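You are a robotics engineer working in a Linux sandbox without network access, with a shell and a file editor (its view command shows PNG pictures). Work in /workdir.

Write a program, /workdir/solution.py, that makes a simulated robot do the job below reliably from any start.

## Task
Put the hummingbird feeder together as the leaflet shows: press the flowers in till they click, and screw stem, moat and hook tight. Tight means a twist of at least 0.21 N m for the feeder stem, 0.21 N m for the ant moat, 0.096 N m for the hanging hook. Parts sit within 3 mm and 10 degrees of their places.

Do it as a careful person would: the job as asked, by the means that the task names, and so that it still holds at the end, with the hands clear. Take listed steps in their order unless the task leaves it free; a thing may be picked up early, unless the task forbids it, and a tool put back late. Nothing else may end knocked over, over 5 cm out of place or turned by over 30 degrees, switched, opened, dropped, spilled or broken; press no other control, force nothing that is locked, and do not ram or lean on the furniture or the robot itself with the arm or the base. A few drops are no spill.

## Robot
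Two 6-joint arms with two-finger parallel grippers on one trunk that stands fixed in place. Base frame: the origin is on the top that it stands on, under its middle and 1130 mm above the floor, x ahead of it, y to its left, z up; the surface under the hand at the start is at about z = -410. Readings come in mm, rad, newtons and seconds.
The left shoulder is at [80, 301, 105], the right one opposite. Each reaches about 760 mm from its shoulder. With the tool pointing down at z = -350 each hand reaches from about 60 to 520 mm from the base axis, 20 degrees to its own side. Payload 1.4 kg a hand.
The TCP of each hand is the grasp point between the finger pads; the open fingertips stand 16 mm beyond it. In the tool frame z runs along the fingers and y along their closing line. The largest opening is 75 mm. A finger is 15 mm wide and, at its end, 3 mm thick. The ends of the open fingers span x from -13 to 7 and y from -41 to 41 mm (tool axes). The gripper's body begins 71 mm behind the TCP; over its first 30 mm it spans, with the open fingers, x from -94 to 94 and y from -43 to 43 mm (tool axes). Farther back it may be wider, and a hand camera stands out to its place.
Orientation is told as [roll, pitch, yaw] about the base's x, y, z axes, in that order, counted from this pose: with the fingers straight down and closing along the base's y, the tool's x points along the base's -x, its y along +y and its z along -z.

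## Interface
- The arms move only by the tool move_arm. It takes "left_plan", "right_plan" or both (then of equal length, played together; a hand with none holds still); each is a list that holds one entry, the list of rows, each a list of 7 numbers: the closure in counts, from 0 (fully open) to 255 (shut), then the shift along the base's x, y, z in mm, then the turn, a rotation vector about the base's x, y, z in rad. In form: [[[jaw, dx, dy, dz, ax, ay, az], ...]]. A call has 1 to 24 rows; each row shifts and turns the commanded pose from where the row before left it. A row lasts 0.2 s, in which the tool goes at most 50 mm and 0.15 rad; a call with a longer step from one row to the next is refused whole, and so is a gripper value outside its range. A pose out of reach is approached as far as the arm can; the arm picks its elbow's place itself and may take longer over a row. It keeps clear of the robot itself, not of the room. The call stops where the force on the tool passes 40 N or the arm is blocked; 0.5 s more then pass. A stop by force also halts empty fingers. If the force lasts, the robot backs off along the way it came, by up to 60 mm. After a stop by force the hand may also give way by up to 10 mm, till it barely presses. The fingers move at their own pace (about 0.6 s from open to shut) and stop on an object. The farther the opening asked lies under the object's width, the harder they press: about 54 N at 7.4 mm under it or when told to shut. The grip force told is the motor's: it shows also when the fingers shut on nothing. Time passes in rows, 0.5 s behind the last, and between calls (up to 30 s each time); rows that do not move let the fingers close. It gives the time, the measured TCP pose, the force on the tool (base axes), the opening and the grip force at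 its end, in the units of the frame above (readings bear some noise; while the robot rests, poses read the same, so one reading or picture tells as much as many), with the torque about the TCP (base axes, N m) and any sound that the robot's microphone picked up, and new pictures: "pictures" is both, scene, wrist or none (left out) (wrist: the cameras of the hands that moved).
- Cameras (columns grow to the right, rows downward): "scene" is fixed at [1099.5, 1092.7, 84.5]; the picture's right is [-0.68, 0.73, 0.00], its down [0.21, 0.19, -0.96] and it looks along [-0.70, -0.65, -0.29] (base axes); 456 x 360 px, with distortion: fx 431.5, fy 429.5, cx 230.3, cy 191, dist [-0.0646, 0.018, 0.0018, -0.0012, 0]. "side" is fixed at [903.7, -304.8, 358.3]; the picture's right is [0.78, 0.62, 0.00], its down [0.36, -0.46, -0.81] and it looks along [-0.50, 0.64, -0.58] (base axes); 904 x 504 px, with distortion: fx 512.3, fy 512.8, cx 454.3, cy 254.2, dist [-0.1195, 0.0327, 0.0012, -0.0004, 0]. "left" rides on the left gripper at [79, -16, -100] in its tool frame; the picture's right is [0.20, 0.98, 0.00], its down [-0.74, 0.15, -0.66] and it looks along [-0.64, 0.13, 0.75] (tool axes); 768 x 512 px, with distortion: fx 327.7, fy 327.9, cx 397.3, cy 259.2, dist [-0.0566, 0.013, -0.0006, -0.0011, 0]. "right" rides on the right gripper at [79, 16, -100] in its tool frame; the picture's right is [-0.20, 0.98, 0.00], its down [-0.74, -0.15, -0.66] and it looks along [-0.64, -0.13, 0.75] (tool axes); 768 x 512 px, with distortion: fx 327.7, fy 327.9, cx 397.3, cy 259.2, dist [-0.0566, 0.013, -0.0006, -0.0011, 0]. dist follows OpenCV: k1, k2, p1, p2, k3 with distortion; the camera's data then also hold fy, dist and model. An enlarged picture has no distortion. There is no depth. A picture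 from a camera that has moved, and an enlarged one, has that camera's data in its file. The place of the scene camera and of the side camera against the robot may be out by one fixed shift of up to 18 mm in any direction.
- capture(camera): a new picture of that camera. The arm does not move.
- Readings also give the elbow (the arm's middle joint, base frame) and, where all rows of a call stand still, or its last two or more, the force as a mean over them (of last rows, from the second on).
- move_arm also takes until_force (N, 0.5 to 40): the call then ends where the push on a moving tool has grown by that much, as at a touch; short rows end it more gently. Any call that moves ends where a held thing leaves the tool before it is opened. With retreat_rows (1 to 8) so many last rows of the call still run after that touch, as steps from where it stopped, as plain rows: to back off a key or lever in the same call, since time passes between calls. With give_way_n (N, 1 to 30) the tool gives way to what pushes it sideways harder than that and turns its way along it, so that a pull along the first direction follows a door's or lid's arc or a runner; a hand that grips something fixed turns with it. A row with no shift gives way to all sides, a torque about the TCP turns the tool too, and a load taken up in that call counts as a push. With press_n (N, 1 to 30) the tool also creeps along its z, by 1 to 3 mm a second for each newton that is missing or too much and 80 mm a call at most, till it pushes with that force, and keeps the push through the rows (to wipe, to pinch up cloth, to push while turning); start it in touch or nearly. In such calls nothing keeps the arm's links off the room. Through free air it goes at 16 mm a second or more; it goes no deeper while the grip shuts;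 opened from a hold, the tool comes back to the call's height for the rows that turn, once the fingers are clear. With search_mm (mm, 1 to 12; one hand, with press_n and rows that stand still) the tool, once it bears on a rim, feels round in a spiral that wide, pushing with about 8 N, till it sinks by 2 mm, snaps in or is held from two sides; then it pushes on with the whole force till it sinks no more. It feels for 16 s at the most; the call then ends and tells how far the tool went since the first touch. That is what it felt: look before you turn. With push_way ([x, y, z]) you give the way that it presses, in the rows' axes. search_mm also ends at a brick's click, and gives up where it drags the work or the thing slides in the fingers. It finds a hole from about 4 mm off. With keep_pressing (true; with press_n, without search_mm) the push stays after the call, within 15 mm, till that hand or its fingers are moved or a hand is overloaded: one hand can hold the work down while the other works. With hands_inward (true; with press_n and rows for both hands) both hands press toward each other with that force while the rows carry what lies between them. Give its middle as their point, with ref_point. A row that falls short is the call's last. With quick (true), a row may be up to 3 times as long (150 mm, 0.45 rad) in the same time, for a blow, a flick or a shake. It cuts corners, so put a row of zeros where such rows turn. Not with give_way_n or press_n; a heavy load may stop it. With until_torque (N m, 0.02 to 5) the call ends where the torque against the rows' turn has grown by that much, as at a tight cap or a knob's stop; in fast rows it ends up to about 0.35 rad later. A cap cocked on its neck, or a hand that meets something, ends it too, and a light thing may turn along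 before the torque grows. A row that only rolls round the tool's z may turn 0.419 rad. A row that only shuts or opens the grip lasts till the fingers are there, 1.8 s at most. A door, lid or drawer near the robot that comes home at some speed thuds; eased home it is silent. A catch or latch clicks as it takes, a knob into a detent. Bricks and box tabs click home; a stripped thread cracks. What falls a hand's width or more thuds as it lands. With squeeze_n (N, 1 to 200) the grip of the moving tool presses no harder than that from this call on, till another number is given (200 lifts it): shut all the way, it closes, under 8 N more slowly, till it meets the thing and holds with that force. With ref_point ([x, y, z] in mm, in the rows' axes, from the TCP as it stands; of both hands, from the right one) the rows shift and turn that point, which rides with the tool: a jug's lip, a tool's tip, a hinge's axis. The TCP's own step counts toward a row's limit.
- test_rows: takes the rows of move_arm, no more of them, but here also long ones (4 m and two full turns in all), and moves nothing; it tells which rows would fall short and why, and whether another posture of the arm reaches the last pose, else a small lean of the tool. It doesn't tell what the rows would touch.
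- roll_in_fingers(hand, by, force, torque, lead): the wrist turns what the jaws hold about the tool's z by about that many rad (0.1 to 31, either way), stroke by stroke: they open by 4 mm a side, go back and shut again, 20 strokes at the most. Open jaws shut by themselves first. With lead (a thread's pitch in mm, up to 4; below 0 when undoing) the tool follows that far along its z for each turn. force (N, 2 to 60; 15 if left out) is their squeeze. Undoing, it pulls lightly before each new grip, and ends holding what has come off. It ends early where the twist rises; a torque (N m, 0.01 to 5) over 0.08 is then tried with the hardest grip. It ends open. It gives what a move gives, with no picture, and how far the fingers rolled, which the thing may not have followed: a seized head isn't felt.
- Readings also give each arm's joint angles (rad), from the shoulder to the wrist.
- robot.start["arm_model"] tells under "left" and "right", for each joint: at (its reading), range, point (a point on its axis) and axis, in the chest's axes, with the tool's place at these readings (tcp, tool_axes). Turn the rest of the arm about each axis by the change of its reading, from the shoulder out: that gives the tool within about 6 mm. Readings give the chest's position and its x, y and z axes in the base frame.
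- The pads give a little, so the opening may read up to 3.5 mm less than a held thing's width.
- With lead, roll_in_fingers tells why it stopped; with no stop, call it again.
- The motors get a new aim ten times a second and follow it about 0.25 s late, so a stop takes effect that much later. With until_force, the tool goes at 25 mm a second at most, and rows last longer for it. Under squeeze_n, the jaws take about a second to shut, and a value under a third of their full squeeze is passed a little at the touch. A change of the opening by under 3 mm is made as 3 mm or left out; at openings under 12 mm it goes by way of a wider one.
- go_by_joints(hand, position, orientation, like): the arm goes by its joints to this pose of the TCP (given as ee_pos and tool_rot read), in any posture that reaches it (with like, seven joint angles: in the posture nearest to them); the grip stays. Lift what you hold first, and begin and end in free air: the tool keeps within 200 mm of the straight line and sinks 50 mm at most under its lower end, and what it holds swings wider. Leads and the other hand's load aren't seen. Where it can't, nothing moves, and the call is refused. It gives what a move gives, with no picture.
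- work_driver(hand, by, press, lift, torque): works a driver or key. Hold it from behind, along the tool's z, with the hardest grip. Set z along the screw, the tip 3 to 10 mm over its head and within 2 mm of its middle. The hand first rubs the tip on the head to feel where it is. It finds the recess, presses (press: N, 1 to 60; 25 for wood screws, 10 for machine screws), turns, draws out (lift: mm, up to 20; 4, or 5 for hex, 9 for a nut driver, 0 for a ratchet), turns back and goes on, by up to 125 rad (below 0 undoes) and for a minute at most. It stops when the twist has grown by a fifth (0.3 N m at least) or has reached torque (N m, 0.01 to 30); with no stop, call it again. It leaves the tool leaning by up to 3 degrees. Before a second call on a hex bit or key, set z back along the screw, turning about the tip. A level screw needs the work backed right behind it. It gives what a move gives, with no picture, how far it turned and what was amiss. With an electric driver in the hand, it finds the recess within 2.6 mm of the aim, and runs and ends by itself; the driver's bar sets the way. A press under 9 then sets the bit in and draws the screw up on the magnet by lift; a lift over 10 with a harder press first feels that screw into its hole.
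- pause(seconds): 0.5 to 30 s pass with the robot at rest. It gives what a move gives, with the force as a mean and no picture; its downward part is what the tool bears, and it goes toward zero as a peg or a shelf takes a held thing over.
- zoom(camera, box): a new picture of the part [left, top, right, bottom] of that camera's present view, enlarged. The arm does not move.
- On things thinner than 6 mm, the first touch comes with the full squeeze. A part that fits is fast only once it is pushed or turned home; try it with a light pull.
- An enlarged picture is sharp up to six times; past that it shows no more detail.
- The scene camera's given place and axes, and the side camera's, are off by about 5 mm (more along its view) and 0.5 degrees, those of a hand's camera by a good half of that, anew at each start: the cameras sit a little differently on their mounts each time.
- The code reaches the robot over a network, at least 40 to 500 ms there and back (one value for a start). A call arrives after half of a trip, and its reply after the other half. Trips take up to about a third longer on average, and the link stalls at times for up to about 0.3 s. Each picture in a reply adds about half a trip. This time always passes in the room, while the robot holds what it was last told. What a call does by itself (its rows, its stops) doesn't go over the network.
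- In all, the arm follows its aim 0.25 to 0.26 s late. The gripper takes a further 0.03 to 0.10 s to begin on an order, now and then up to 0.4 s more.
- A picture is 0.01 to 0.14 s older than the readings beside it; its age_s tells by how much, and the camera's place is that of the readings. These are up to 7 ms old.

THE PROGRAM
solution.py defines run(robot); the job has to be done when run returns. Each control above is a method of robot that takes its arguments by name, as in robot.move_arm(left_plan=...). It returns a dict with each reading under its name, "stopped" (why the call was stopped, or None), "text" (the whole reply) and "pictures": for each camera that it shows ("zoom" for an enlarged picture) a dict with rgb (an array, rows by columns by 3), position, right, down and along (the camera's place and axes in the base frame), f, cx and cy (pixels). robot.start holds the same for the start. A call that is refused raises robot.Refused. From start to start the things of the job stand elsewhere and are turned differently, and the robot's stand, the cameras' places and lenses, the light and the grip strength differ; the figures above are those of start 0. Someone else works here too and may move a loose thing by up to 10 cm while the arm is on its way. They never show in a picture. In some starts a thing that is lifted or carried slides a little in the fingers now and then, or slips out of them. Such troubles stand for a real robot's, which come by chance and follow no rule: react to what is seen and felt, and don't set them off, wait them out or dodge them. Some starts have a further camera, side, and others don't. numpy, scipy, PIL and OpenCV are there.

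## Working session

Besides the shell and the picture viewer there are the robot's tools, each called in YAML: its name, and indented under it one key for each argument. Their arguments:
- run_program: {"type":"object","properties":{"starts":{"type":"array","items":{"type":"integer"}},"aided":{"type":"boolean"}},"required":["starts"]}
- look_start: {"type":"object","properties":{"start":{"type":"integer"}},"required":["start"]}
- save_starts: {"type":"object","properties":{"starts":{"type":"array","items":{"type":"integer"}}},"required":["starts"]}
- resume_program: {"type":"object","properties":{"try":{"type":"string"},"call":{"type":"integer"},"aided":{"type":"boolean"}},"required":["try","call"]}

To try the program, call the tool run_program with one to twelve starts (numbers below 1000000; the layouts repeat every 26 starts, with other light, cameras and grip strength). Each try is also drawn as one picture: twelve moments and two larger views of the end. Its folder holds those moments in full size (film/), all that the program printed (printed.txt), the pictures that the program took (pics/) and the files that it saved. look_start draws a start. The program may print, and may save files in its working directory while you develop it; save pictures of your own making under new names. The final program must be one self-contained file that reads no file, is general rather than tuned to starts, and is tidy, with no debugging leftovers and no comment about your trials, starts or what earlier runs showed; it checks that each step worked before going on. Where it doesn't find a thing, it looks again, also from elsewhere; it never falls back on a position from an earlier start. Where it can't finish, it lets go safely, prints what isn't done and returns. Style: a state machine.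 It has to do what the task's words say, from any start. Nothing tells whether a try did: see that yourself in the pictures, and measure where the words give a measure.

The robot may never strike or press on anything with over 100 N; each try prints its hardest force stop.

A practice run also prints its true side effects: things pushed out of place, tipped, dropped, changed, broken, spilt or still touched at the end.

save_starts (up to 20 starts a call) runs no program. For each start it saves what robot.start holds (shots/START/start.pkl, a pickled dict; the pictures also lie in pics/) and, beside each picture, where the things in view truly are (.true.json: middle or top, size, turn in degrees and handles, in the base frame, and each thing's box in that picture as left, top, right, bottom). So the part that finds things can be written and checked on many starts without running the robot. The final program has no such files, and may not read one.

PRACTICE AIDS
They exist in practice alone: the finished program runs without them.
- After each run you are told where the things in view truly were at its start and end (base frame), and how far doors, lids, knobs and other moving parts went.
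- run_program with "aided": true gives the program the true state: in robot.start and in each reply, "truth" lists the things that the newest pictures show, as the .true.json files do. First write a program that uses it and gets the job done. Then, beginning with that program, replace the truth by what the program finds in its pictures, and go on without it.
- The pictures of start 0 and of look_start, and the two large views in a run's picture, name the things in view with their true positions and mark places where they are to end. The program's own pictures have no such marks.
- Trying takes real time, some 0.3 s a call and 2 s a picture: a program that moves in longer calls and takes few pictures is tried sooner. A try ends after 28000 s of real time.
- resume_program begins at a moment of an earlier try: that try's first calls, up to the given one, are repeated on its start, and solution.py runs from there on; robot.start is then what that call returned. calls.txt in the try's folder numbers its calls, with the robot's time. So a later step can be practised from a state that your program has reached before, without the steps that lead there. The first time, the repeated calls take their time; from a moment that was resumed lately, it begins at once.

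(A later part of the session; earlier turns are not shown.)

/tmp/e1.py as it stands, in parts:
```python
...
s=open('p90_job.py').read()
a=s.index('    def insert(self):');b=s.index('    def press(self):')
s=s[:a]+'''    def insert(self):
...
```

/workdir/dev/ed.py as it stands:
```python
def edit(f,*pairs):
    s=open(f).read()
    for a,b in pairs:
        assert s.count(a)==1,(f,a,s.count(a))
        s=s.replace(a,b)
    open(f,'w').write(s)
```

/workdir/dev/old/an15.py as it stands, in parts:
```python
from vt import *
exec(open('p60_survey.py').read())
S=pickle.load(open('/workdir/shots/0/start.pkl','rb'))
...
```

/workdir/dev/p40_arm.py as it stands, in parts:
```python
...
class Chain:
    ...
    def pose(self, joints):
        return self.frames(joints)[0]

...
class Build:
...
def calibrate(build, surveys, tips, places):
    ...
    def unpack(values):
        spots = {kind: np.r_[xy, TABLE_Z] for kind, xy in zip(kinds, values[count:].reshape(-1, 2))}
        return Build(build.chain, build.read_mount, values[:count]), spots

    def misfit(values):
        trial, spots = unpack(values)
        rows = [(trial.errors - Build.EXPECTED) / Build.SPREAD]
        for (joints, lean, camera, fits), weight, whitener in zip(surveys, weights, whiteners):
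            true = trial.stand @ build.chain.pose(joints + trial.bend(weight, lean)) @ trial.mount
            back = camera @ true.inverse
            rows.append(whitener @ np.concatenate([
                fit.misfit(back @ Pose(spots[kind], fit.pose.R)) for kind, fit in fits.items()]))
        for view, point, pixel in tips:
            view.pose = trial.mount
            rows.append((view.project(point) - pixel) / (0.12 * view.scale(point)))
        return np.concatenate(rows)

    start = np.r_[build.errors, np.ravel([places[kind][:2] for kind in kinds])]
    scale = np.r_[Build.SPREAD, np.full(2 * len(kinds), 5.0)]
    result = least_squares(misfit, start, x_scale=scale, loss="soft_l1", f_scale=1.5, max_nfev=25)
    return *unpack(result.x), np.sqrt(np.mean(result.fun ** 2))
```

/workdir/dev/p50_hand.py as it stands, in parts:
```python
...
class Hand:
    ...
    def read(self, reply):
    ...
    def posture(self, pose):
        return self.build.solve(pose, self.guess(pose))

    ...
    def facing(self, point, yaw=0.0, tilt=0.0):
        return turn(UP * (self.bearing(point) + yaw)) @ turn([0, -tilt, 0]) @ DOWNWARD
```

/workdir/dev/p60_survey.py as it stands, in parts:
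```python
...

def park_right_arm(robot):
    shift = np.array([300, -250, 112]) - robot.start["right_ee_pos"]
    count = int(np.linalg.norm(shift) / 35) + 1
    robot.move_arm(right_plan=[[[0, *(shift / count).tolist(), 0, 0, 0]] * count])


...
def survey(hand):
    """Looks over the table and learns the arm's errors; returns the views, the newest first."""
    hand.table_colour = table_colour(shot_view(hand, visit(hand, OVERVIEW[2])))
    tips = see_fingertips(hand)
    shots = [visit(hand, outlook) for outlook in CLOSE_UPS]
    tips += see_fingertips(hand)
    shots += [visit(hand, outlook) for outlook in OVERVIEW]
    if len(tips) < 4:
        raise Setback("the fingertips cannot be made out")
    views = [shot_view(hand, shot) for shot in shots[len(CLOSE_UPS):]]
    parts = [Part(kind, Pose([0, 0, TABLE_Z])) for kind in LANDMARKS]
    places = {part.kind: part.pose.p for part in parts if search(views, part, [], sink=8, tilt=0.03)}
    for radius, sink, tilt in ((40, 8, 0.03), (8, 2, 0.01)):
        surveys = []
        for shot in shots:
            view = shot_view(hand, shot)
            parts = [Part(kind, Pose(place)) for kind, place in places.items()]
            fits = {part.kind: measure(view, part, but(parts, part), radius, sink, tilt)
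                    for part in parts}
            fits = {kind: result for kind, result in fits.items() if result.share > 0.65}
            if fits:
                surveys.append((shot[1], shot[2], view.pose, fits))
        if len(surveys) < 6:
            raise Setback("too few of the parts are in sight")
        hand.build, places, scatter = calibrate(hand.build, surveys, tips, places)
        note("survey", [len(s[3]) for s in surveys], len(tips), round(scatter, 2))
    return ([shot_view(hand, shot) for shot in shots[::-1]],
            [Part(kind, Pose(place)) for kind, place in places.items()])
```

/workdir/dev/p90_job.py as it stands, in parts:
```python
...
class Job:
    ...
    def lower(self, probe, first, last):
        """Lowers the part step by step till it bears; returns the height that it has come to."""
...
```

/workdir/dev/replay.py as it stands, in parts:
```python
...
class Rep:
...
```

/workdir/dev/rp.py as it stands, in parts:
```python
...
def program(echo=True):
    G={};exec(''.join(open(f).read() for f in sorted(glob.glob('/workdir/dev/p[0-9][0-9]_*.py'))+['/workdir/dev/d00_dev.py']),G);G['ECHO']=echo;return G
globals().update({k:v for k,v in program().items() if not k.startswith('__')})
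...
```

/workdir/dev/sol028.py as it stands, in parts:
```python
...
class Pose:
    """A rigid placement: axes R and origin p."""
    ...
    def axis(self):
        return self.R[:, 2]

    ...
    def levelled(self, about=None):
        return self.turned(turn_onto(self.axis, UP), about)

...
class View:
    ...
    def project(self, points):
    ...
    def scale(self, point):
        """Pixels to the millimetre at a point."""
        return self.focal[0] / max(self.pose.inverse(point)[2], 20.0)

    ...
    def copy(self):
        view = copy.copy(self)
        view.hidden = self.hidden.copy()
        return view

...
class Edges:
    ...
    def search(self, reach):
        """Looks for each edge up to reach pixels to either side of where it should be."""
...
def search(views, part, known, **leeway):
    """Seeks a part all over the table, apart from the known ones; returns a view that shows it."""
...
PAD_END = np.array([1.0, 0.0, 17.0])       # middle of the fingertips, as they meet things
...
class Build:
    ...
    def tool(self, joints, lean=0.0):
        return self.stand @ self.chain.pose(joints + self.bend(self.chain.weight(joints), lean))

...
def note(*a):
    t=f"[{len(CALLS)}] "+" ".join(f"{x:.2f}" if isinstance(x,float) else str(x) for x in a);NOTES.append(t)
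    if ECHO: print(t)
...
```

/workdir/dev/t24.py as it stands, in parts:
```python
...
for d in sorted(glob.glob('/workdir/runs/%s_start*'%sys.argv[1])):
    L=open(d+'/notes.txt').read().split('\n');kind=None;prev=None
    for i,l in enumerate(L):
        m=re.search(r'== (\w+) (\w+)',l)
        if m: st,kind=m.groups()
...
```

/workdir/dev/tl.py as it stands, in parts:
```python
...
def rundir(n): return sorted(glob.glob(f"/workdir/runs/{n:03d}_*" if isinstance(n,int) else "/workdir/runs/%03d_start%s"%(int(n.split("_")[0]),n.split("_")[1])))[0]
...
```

```bash
cd /workdir/dev; cat > t25.py <<'EOF'
import sys,time
from rp import *
G=program(False)
src=open('p60_survey.py').read().replace("((40, 8, 0.03), (8, 2, 0.01))","((40, 8, 0.03),)+((8, 2, 0.01),)*5").replace('''note("survey", [len(s[3]) for s in surveys], len(tips), round(scatter, 2))''','''REPORT(hand,surveys,places,scatter,tips)''')
exec(src,G)
def REPORT(hand,surveys,places,scatter,tips):
    if not Q:
        for p in ((300,330,-380),(290,140,-393),(500,300,-330),(450,480,-380),(480,0,-380)):
            p=np.array(p,float);Q.append(hand.posture(G['Pose'](p,hand.facing(p,0,0.35*(p[0]>440)))))
    bad=0
    for view,point,pixel in tips:
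        view.pose=hand.build.mount;bad+=np.linalg.norm(view.project(point)-pixel)/view.scale(point)>0.6
    print(' %.2f bad tips %d cpu %d'%(scatter,bad,time.process_time()),np.array([hand.build.tool(q).p[2] if q is not None else 0 for q in Q]).round(1),np.array([np.degrees(hand.build.tool(q).axis[0]) if q is not None else 0 for q in Q]).round(1))
G['REPORT']=REPORT
for run in sys.argv[1:]:
    Q=[];print(run);r=Rep(run);G['park_right_arm'](r);H=G['Hand'](r);G['survey'](H)
EOF
(OMP_NUM_THREADS=1 python3 t25.py 28_220 27_207 28_222 > /tmp/o1 & OMP_NUM_THREADS=1 python3 t25.py 28_226 27_199 28_215 > /tmp/o2; wait); cat /tmp/o1 /tmp/o2
```

```text
28_220
 3.29 bad tips 0 cpu 16 [-380. -393. -330. -380.    0.] [ 0.1  0.1 19.7 17.9  0. ]
 1.75 bad tips 0 cpu 20 [-381.  -395.1 -323.7 -374.7    0. ] [ 2.2  2.2 21.5 19.7  0. ]
 1.10 bad tips 0 cpu 24 [-381.7 -396.4 -321.5 -372.8    0. ] [ 3.1  3.  22.3 20.5  0. ]
 0.91 bad tips 0 cpu 27 [-382.1 -397.1 -320.8 -372.1    0. ] [ 3.4  3.4 22.6 20.8  0. ]
 0.90 bad tips 0 cpu 30 [-382.2 -397.3 -320.4 -371.8    0. ] [ 3.6  3.5 22.8 21.   0. ]
 0.87 bad tips 0 cpu 33 [-382.3 -397.5 -320.2 -371.6    0. ] [ 3.7  3.6 22.9 21.1  0. ]
27_207
 2.51 bad tips 1 cpu 48 [-380. -393. -330. -380.    0.] [ 0.1  0.  19.7 17.9  0. ]
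 1.97 bad tips 1 cpu 51 [-380.5 -394.7 -329.  -378.5    0. ] [ 0.6  0.5 20.2 18.4  0. ]
 1.88 bad tips 1 cpu 53 [-380.9 -395.5 -328.4 -377.8    0. ] [ 0.9  0.8 20.5 18.7  0. ]
 1.85 bad tips 1 cpu 56 [-381.1 -395.9 -327.9 -377.3    0. ] [ 1.1  1.  20.7 18.9  0. ]
 1.85 bad tips 1 cpu 58 [-381.3 -396.2 -327.7 -377.1    0. ] [ 1.2  1.1 20.8 19.   0. ]
 1.84 bad tips 1 cpu 61 [-381.3 -396.3 -327.5 -376.9    0. ] [ 1.3  1.2 20.8 19.1  0. ]
28_222
 2.35 bad tips 0 cpu 77 [-380. -393. -330. -380.    0.] [ 0.1  0.  19.7 17.9  0. ]
 1.37 bad tips 0 cpu 81 [-380.1 -393.1 -327.8 -378.4    0. ] [ 0.6  0.6 20.  18.3  0. ]
 1.25 bad tips 0 cpu 84 [-380.5 -393.4 -326.2 -377.5    0. ] [ 1.1  1.1 20.5 18.7  0. ]
 1.15 bad tips 0 cpu 87 [-380.7 -393.6 -325.1 -376.7    0. ] [ 1.5  1.5 20.9 19.2  0. ]
 1.11 bad tips 0 cpu 90 [-380.8 -393.7 -324.1 -376.1    0. ] [ 1.9  1.8 21.2 19.5  0. ]
 1.04 bad tips 0 cpu 93 [-381.1 -394.2 -323.7 -375.8    0. ] [ 2.1  2.  21.4 19.7  0. ]
28_226
 3.31 bad tips 1 cpu 16 [-380. -393. -330. -380.    0.] [ 0.   0.  19.7 17.8  0. ]
 3.07 bad tips 1 cpu 20 [-380.5 -393.7 -328.1 -378.5    0. ] [ 0.7  0.7 20.3 18.5  0. ]
 3.03 bad tips 1 cpu 23 [-380.8 -394.1 -327.2 -377.8    0. ] [ 1.1  1.1 20.6 18.8  0. ]
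 3.02 bad tips 1 cpu 26 [-380.9 -394.3 -326.7 -377.5    0. ] [ 1.3  1.2 20.8 19.   0. ]
 3.02 bad tips 1 cpu 29 [-381.  -394.5 -326.5 -377.4    0. ] [ 1.4  1.3 20.9 19.1  0. ]
 3.02 bad tips 1 cpu 32 [-381.1 -394.5 -326.4 -377.3    0. ] [ 1.4  1.4 20.9 19.1  0. ]
27_199
 3.07 bad tips 0 cpu 49 [-379.9 -392.9 -330.1 -380.1 -380.1] [-0.1 -0.1 19.6 17.8 15.9]
 1.39 bad tips 0 cpu 53 [-377.8 -388.8 -334.2 -384.4 -381.3] [-1.7 -1.5 18.1 16.1 14.5]
 1.08 bad tips 0 cpu 57 [-377.1 -387.6 -336.3 -386.2 -382.5] [-2.4 -2.3 17.3 15.4 13.8]
 0.98 bad tips 0 cpu 60 [-376.8 -386.9 -337.2 -386.9 -382.8] [-2.8 -2.7 17.  15.1 13.4]
 0.93 bad tips 0 cpu 64 [-376.5 -386.5 -337.6 -387.3 -383. ] [-3.  -2.9 16.8 14.9 13.2]
 0.89 bad tips 0 cpu 67 [-376.4 -386.3 -337.9 -387.4 -383.2] [-3.1 -3.  16.7 14.8 13.1]
28_215
 1.08 bad tips 0 cpu 82 [-380. -393. -330. -380.    0.] [-0.  -0.  19.6 17.8  0. ]
 0.79 bad tips 0 cpu 85 [-380.4 -394.  -329.8 -379.4    0. ] [ 0.1  0.3 19.8 17.9  0. ]
 0.75 bad tips 0 cpu 88 [-380.5 -394.4 -329.6 -379.1    0. ] [ 0.2  0.4 19.9 18.   0. ]
 0.73 bad tips 0 cpu 91 [-380.6 -394.6 -329.5 -379.     0. ] [ 0.3  0.4 20.  18.   0. ]
 0.73 bad tips 0 cpu 94 [-380.6 -394.7 -329.5 -378.9    0. ] [ 0.3  0.5 20.  18.1  0. ]
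 0.74 bad tips 0 cpu 97 [-380.7 -394.7 -329.5 -378.9    0. ] [ 0.3  0.5 20.  18.1  0. ]
```

```bash
cd /workdir/dev; cat > t26.py <<'EOF'
import sys,time,re
from rp import *
G=program(False)
V=sys.argv[1]
src=open('p60_survey.py').read().replace("((40, 8, 0.03), (8, 2, 0.01))",V).replace('''note("survey", [len(s[3]) for s in surveys], len(tips), round(scatter, 2))''','''REPORT(hand,surveys,places,scatter,tips)''')
exec(src,G)
def REPORT(hand,surveys,places,scatter,tips): B.append((hand.build,scatter))
G['REPORT']=REPORT
for run in sys.argv[2:]:
    B=[];r=Rep(run);G['park_right_arm'](r);H=G['Hand'](r);G['survey'](H)
    # pairs: (closed call, lower call, true rise)
    pairs=[];c=None
    for l in open(rundir(run)+'/notes.txt'):
        m=re.search(r'== (\w+) (\w+)',l)
        if m: st,kind=m.groups()
        m=re.search(r'^\[(\d+)\]\s+(closed|lower) .*T\(\S+ \S+ z(-?\d+) \S+ t(\d+)\)',l)
        if m and int(m[4])<5:
            if m[2]=='closed': c=(int(m[1]),int(m[3]))
            elif c: pairs.append((kind,c[0],int(m[1]),int(m[3])-c[1]));c=None
    def J(i): H.read(r.calls[i-1][2]);return H.joints.copy()
    P=[(k,J(a),J(b),d) for k,a,b,d in pairs]
    print(run)
    for b,s in B:
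        e=np.array([b.tool(q2)(PAD_END)[2]-b.tool(q1)(PAD_END)[2]-d for k,q1,q2,d in P])
        print('  %.2f rms %.2f'%(s,np.sqrt(np.mean(e**2))),e.round(1))
EOF
(OMP_NUM_THREADS=1 python3 t26.py "((40, 8, 0.03),)+((8, 2, 0.01),)*8" 28_220 28_222 27_199 > /tmp/o1 & OMP_NUM_THREADS=1 python3 t26.py "((40, 8, 0.03),)+((8, 6, 0.04),)*5" 28_220 28_222 27_199 > /tmp/o2; wait); cat /tmp/o1 /tmp/o2
```

```text
28_220
  3.29 rms 10.26 [-6.5  9.4  1.6  6.1  8.  10.6 14.3 14.6 13.5]
  1.75 rms 4.77 [-4.5  3.8  1.3  3.1  3.8  4.5  6.3  6.6  6.4]
  1.10 rms 2.69 [-3.5  1.7  1.1  1.8  2.1  2.2  3.2  3.6  3.6]
  0.91 rms 1.89 [-3.   1.   0.9  1.3  1.5  1.3  2.   2.4  2.5]
  0.90 rms 1.57 [-2.9  0.6  0.9  1.1  1.2  0.8  1.5  1.8  2. ]
  0.87 rms 1.40 [-2.7  0.4  0.9  1.   1.   0.6  1.2  1.5  1.7]
  0.85 rms 1.35 [-2.7  0.4  0.9  1.   1.   0.5  1.1  1.4  1.6]
  0.87 rms 1.30 [-2.7  0.3  0.9  0.9  0.9  0.5  1.   1.3  1.5]
  0.86 rms 1.33 [-2.7  0.3  0.9  1.   1.   0.5  1.1  1.4  1.6]
28_222
  2.35 rms 5.47 [-3.5  4.5 -0.4  4.9  4.   5.1  7.9  9.4  9.7  1.3  5.   2.2  3.6]
  1.37 rms 3.81 [-3.4  3.   0.1  3.2  2.9  3.5  5.5  6.5  6.9  0.4  3.6  0.9  1.7]
  1.25 rms 2.86 [-3.7  1.5  0.7  2.5  2.2  2.5  3.9  4.6  5.  -0.3  3.2 -0.4  0.3]
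  1.15 rms 2.32 [-3.8  0.4  1.2  2.   1.7  1.8  2.8  3.3  3.8 -0.8  2.9 -1.3 -0.7]
  1.11 rms 2.13 [-3.8 -0.2  1.5  1.8  1.5  1.4  2.2  2.6  3.  -1.1  2.9 -1.8 -1.3]
  1.04 rms 1.83 [-3.6 -0.8  1.7  1.2  1.   0.8  1.3  1.6  2.  -1.3  2.4 -2.2 -1.8]
  1.00 rms 1.77 [-3.6 -1.1  1.8  1.   0.8  0.5  0.8  1.   1.5 -1.5  2.2 -2.4 -2.1]
  0.98 rms 1.74 [-3.5 -1.3  1.9  0.8  0.6  0.3  0.5  0.6  1.2 -1.6  2.1 -2.5 -2.2]
  1.01 rms 1.77 [-3.5 -1.3  2.   0.9  0.7  0.3  0.5  0.7  1.2 -1.6  2.2 -2.6 -2.3]
27_199
  3.07 rms 10.23 [  0.3 -12.2  -1.8  -8.6  -7.4 -10.4 -14.  -15.8 -15.3 -10.9  -5.8  -7.3  -9.2]
  1.39 rms 4.22 [-0.2 -6.5  0.2 -3.1 -2.2 -3.7 -5.8 -5.6 -4.4 -5.5 -0.6 -5.1 -4.5]
  1.08 rms 2.24 [-0.  -4.1  0.7 -1.3 -0.6 -1.5 -2.9 -2.1 -0.7 -3.2  0.6 -3.8 -2.4]
  0.98 rms 1.62 [ 0.  -3.1  0.8 -0.6  0.1 -0.6 -1.6 -0.6  0.8 -2.2  0.8 -3.4 -1.5]
  0.93 rms 1.39 [ 0.1 -2.5  0.9 -0.2  0.4 -0.1 -1.   0.2  1.6 -1.6  1.  -3.1 -1. ]
  0.89 rms 1.31 [ 0.2 -2.1  0.9  0.   0.6  0.2 -0.6  0.6  2.1 -1.3  1.  -2.9 -0.7]
  0.90 rms 1.31 [ 0.2 -2.   0.9  0.1  0.7  0.2 -0.4  0.8  2.2 -1.2  1.  -2.9 -0.6]
  0.90 rms 1.30 [ 0.2 -1.9  0.9  0.1  0.7  0.3 -0.4  0.8  2.3 -1.1  1.  -2.8 -0.5]
  0.90 rms 1.29 [ 0.2 -1.9  0.9  0.2  0.7  0.3 -0.3  0.9  2.4 -1.1  1.  -2.8 -0.5]
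28_220
  3.29 rms 10.26 [-6.5  9.4  1.6  6.1  8.  10.6 14.3 14.6 13.5]
  2.11 rms 5.90 [-5.7  4.1  1.7  3.8  4.7  5.6  7.9  8.2  7.9]
  1.34 rms 3.54 [-4.   2.3  1.3  2.4  2.8  3.1  4.5  4.8  4.7]
  1.06 rms 2.39 [-3.4  1.3  1.1  1.7  1.9  1.8  2.8  3.1  3.1]
  0.97 rms 1.86 [-3.   0.9  1.   1.3  1.4  1.2  2.   2.3  2.4]
  0.93 rms 1.56 [-2.9  0.6  1.   1.1  1.2  0.8  1.5  1.8  1.9]
28_222
  2.35 rms 5.47 [-3.5  4.5 -0.4  4.9  4.   5.1  7.9  9.4  9.7  1.3  5.   2.2  3.6]
  1.58 rms 4.86 [-4.1  3.4  0.2  4.6  3.7  4.5  7.1  8.4  8.7  0.5  5.   0.7  1.7]
  1.46 rms 4.29 [-4.4  2.4  0.6  4.1  3.4  3.8  6.2  7.2  7.6  0.   4.8 -0.3  0.6]
  1.39 rms 3.79 [-4.4  1.7  0.9  3.7  3.   3.3  5.3  6.2  6.6 -0.3  4.5 -0.8 -0.1]
  1.26 rms 3.39 [-4.3  1.2  1.1  3.3  2.6  2.9  4.6  5.4  5.8 -0.6  4.2 -1.1 -0.5]
  1.21 rms 3.12 [-4.3  0.8  1.2  3.   2.4  2.5  4.1  4.8  5.2 -0.7  4.  -1.4 -0.9]
27_199
  3.07 rms 10.23 [  0.3 -12.2  -1.8  -8.6  -7.4 -10.4 -14.  -15.8 -15.3 -10.9  -5.8  -7.3  -9.2]
  2.02 rms 4.55 [-0.5 -7.   0.4 -3.2 -2.2 -3.7 -6.3 -6.2 -4.8 -6.  -0.1 -5.4 -4.9]
  1.46 rms 2.56 [-0.4 -4.6  0.9 -1.3 -0.5 -1.4 -3.2 -2.5 -0.9 -3.7  1.3 -4.3 -2.9]
  1.20 rms 1.76 [-0.2 -3.3  1.  -0.5  0.3 -0.4 -1.7 -0.7  0.9 -2.4  1.6 -3.5 -1.8]
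  1.08 rms 1.54 [-0.2 -2.6  1.1  0.1  0.7  0.2 -0.8  0.4  2.  -1.7  1.7 -3.2 -1.1]
  1.04 rms 1.51 [-0.1 -2.1  1.1  0.3  1.   0.6 -0.3  1.   2.6 -1.3  1.8 -3.  -0.7]
```

```bash
cd /workdir/dev; python3 - <<'EOF'
from ed import edit
edit('p40_arm.py',('''                fit.misfit(back @ Pose(spots[kind], fit.pose.R)) for kind, fit in fits.items()]))
''','''                fit.misfit(back @ Pose(spots[kind], fit.pose.levelled().R))
                for kind, fit in fits.items()]))
'''))
EOF
(OMP_NUM_THREADS=1 python3 t26.py "((40, 8, 0.03),)+((8, 2, 0.01),)*3" 28_220 28_222 27_199 28_226 > /tmp/o1 & OMP_NUM_THREADS=1 python3 t26.py "((40, 8, 0.03),)+((8, 2, 0.01),)*3" 27_207 28_215 27_173 27_197 > /tmp/o2; wait); cat /tmp/o1 /tmp/o2
```

```text
28_220
  2.29 rms 8.93 [-3.3 10.2  1.   4.8  6.7  9.1 12.5 12.7 11.5]
  0.96 rms 1.34 [-2.1  1.1  0.6  0.9  1.   0.8  1.3  1.7  1.7]
  0.96 rms 1.31 [-2.2  0.9  0.7  0.9  1.   0.7  1.2  1.6  1.7]
  0.98 rms 1.31 [-2.3  0.8  0.8  0.9  1.   0.7  1.2  1.5  1.7]
28_222
  1.14 rms 1.47 [-2.9 -1.3  1.8  0.3  0.2 -0.1 -0.2 -0.1  0.4 -1.6  1.3 -2.3 -2.2]
  1.05 rms 1.55 [-3.  -1.5  1.9  0.1  0.1 -0.2 -0.4 -0.4  0.1 -1.6  1.3 -2.5 -2.3]
  1.05 rms 1.56 [-3.  -1.5  1.9  0.1  0.1 -0.2 -0.4 -0.4  0.1 -1.6  1.3 -2.5 -2.3]
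  1.04 rms 1.57 [-3.  -1.6  1.9  0.1  0.1 -0.3 -0.5 -0.4  0.1 -1.6  1.3 -2.6 -2.4]
27_199
  1.44 rms 2.64 [ 0.1 -4.7  0.1 -1.8 -1.3 -2.4 -3.3 -2.8 -1.8 -3.2 -1.4 -4.5 -1.7]
  0.95 rms 1.05 [ 0.7 -1.4  0.6 -0.2  0.4  0.  -0.4  0.7  2.1 -0.9  0.2 -2.2 -0.7]
  1.00 rms 1.05 [ 0.7 -1.3  0.6 -0.1  0.4  0.1 -0.3  0.8  2.2 -0.8  0.3 -2.2 -0.6]
  0.98 rms 1.05 [ 0.7 -1.3  0.6 -0.1  0.5  0.1 -0.3  0.9  2.2 -0.8  0.3 -2.2 -0.6]
28_226
  3.12 rms 1.29 [-2.2 -1.8  0.5  0.6 -0.2  0.3 -0.5 -0.5  0.1 -1.4  0.4 -3.2 -0.4]
  3.05 rms 1.31 [-2.2 -1.8  0.5  0.6 -0.2  0.3 -0.5 -0.6  0.2 -1.5  0.5 -3.2 -0.5]
  3.05 rms 1.33 [-2.2 -1.9  0.5  0.6 -0.2  0.2 -0.6 -0.6  0.1 -1.5  0.5 -3.2 -0.6]
  3.05 rms 1.33 [-2.2 -1.9  0.5  0.6 -0.2  0.2 -0.5 -0.6  0.1 -1.5  0.5 -3.2 -0.6]
27_207
  2.01 rms 1.40 [-1.5 -2.   0.5  0.4 -0.1 -0.2  1.3  0.1 -0.  -1.9  1.4 -3.4  0.2]
  1.92 rms 1.42 [-1.4 -2.4  0.4  0.  -0.5 -0.5  0.7 -0.5 -0.5 -1.9  0.9 -3.5  0.2]
  1.92 rms 1.40 [-1.4 -2.3  0.4  0.1 -0.4 -0.4  0.9 -0.3 -0.4 -1.9  1.  -3.5  0.1]
  1.92 rms 1.38 [-1.4 -2.2  0.4  0.2 -0.4 -0.4  1.  -0.2 -0.3 -1.9  1.  -3.5  0.1]
28_215
  0.92 rms 1.39 [-0.1 -3.1  0.9  0.2  0.1 -0.  -0.3 -1.1 -0.6 -2.1  1.8 -2.2 -0.8]
  0.85 rms 1.42 [-0.1 -3.2  0.9  0.3  0.1  0.  -0.3 -1.  -0.6 -2.1  1.9 -2.3 -0.8]
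  0.85 rms 1.42 [-0.1 -3.2  0.9  0.2  0.1 -0.  -0.3 -1.1 -0.6 -2.1  1.9 -2.3 -0.8]
  0.85 rms 1.42 [-0.1 -3.2  0.9  0.2  0.1  0.  -0.3 -1.1 -0.6 -2.1  1.9 -2.3 -0.8]
27_173
  1.32 rms 2.08 [-0.8 -3.5  0.1 -1.1 -0.6 -1.3 -2.5 -2.6 -1.7 -3.5 -0.4 -3.3  0.1]
  0.90 rms 0.95 [-0.4 -1.2  0.3  0.1  0.5  0.3 -0.4 -0.1  0.9 -1.9  0.1 -2.2  0.4]
  0.89 rms 0.92 [-0.3 -1.1  0.3  0.2  0.5  0.4 -0.3  0.1  1.  -1.8  0.1 -2.1  0.4]
  0.89 rms 0.92 [-0.3 -1.1  0.3  0.2  0.5  0.4 -0.3  0.1  1.  -1.8  0.1 -2.1  0.4]
27_197
  1.46 rms 1.65 [ 0.5 -3.3  1.7  0.5 -0.   0.4 -0.5 -0.4  1.1 -0.9  2.3 -3.6  0.4]
  1.38 rms 1.59 [ 0.6 -3.2  1.7  0.4 -0.1  0.3 -0.6 -0.5  0.9 -0.9  2.  -3.6  0.4]
  1.38 rms 1.62 [ 0.6 -3.3  1.7  0.4 -0.1  0.3 -0.6 -0.5  1.  -0.9  2.  -3.6  0.4]
  1.38 rms 1.59 [ 0.6 -3.2  1.7  0.3 -0.1  0.2 -0.6 -0.5  0.9 -0.9  2.  -3.5  0.4]
```

```bash
cd /workdir/dev; python3 - <<'EOF'
from ed import edit
edit('p40_arm.py',('''    result = least_squares(misfit, start, x_scale=scale, loss="soft_l1", f_scale=1.5, max_nfev=25)
    return *unpack(result.x), np.sqrt(np.mean(result.fun ** 2))
''','''    result = least_squares(misfit, start, x_scale=scale, loss="soft_l1", f_scale=1.5, max_nfev=25)
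    note("calibrated", np.sqrt(np.mean(result.fun ** 2)), np.median(np.abs(result.fun)))
    return unpack(result.x)
'''))
edit('p60_survey.py',('((40, 8, 0.03), (8, 2, 0.01))','((40, 8, 0.03), (8, 2, 0.01), (8, 2, 0.01))'),
('hand.build, places, scatter = calibrate','hand.build, places = calibrate'),
(', len(tips), round(scatter, 2))',', len(tips))'))
s=open('p10_geom.py').read()
open('p10_geom.py','w').write('''"""Puts the hummingbird feeder together, with the left arm and the camera on its hand.

The hand first looks over the table; those pictures also tell the errors of the arm's readings.
Then a state machine (Job, at the end) takes the leaflet's steps in their order. Each part is found,
grasped, measured in the fingers, lowered onto the feeder and, if need be, pressed till it clicks or
screwed till it is tight. Lengths are in mm, angles in rad, places in the base frame.
"""

'''+s)
EOF
cat > fin.py <<'EOF'
"""builds the final program (no notes) as final.py and lints it"""
import glob,re,ast,collections
src=''.join(open(f).read() for f in sorted(glob.glob('/workdir/dev/p[0-9][0-9]_*.py')))
src=re.sub(r'(?m)^ *note\(.*\)\n','',src)
src=re.sub(r'\n+(# -{20,} )',r'\n\n\n\1',src).replace('\n\n\n    # ---','\n\n    # ---')
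assert 'note(' not in src and 'truth' not in src
open('/workdir/dev/final.py','w').write(src)
tree=ast.parse(src)
loads=collections.Counter([n.id for n in ast.walk(tree) if isinstance(n,ast.Name) and isinstance(n.ctx,ast.Load)]+[n.attr for n in ast.walk(tree) if isinstance(n,ast.Attribute) and isinstance(n.ctx,ast.Load)])
states=re.search(r'State = enum.Enum\("State", (.*?)\)',src,re.S)[1].lower()
for n in ast.walk(tree):
    if isinstance(n,(ast.FunctionDef,ast.ClassDef)) and not loads[n.name] and not n.name.startswith('__') and n.name not in states and n.name!='run': print('unused def',n.name)
    if isinstance(n,ast.Attribute) and isinstance(n.ctx,ast.Store) and not loads[n.attr]: print('unused attr',n.attr)
    if isinstance(n,ast.alias) and not loads[(n.asname or n.name)]: print('unused import',n.name)
    if isinstance(n,ast.FunctionDef):
        L={m.id for m in ast.walk(n) if isinstance(m,ast.Name) and isinstance(m.ctx,ast.Load)}
        S={m.id for m in ast.walk(n) if isinstance(m,ast.Name) and isinstance(m.ctx,ast.Store)}|{a.arg for a in n.args.args}
        for v in S-L-{'_','self'}: print('unused local',n.name,v)
for n in tree.body:
    if isinstance(n,ast.Assign):
        for m in ast.walk(n.targets[0]):
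            if isinstance(m,ast.Name) and not loads[m.id]: print('unused global',m.id)
for i,l in enumerate(src.split('\n'),1):
    if len(l)>100: print('long',i,len(l),l.strip()[:60])
print(src.count('\n'),'lines')
EOF
python3 fin.py
```

```text
long 81 103 return Pose(self.p + self.R @ other.p, 1.5 * R - 0.5 * R @ R
long 165 101 "moat": lathe("red", (0, 0), (21, 0), (24, 3), (24, 25), (23
long 498 102 """What a view tells of a pose: share and length of the edge
long 622 106 "stem": ("red", "brass yellow", "brass yellow"), "moat": ("r
long 634 106 return cv2.dilate(cv2.resize(np.uint8(flags.reshape(grid.sha
long 638 106 level = np.where(own[view.nearest], 1 - widened(own[colour])
long 689 104 layers = [depth < 1e4, self.marked[colour].reshape(depth.sha
long 693 101 self.evidence[row:row + len(depth), column:column + len(dept
long 799 101 middles = np.vstack([(points[1:4] + points[2:5]) / 2, points
long 1012 101 """Comes down onto a pose in free air, each joint from one s
long 1040 106 for z in np.linspace(min(8, rise), rise, int(rise / 10) + 1)
long 1173 101 places = {part.kind: part.pose.p for part in parts if search
long 1236 101 motors = np.array([centres[3], centres[4] + 25 * axes[4], (c
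long 1240 102 """A price for a posture in which the hand works close to th
long 1328 107 headings = np.arctan2(axis[1], axis[0]) + np.add.outer([0, n
long 1357 105 for bearing, distance in itertools.product(np.radians(np.ara
long 1359 106 free = min(np.linalg.norm(points - place[:2], axis=1).min(),
long 1365 109 laid = [lean for lean in most - np.array([0, 0.3, 0.6, 0.75,
long 1373 102 awkward = 5 + lean + 8 * max(0, lean - 1.5) + 2 * abs(np.arc
long 1395 102 self.unseen = [standing(step.kind, TABLE.mean(0)) for step i
long 1417 101 return TABLE_Z + 14 + max(part.height for part in self.loose
long 1426 103 points = np.vstack([part.pose(surface(part.kind)) for part i
long 1432 104 return max((np.array([x - here[0], y, 0]) for x in (320, 340
long 1497 105 seen += [part for part in but(near, *upright) if see_tumbled
long 1542 101 State = enum.Enum("State", "SURVEY CHOOSE MAKE_ROOM SEEK APP
long 1547 101 ROOM = 115                                 # how far before 
long 1584 101 if state is not State.END and (self.setbacks > SETBACKS or s
long 1634 102 """Takes the height at which the part bears on the rim for h
long 1696 110 part.pose = Pose((trial if part.kind == "ring" else part).po
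long 1725 104 part.pose = Pose(part.pose.p - UP * PITCH * angle / 2 / np.p
long 1768 101 if not bench.see_feeder(hand.look()) or np.linalg.norm(bench
long 1788 105 doubt = {"flower": 4, "hook": 4, "stem": 2, "moat": 2}.get(p
long 1865 104 pose = best_posture(hand, room, rest_choices(hand, Part(part
long 1899 106 if bench.see_feeder(view, [self.part]) and np.linalg.norm(se
2076 lines
```

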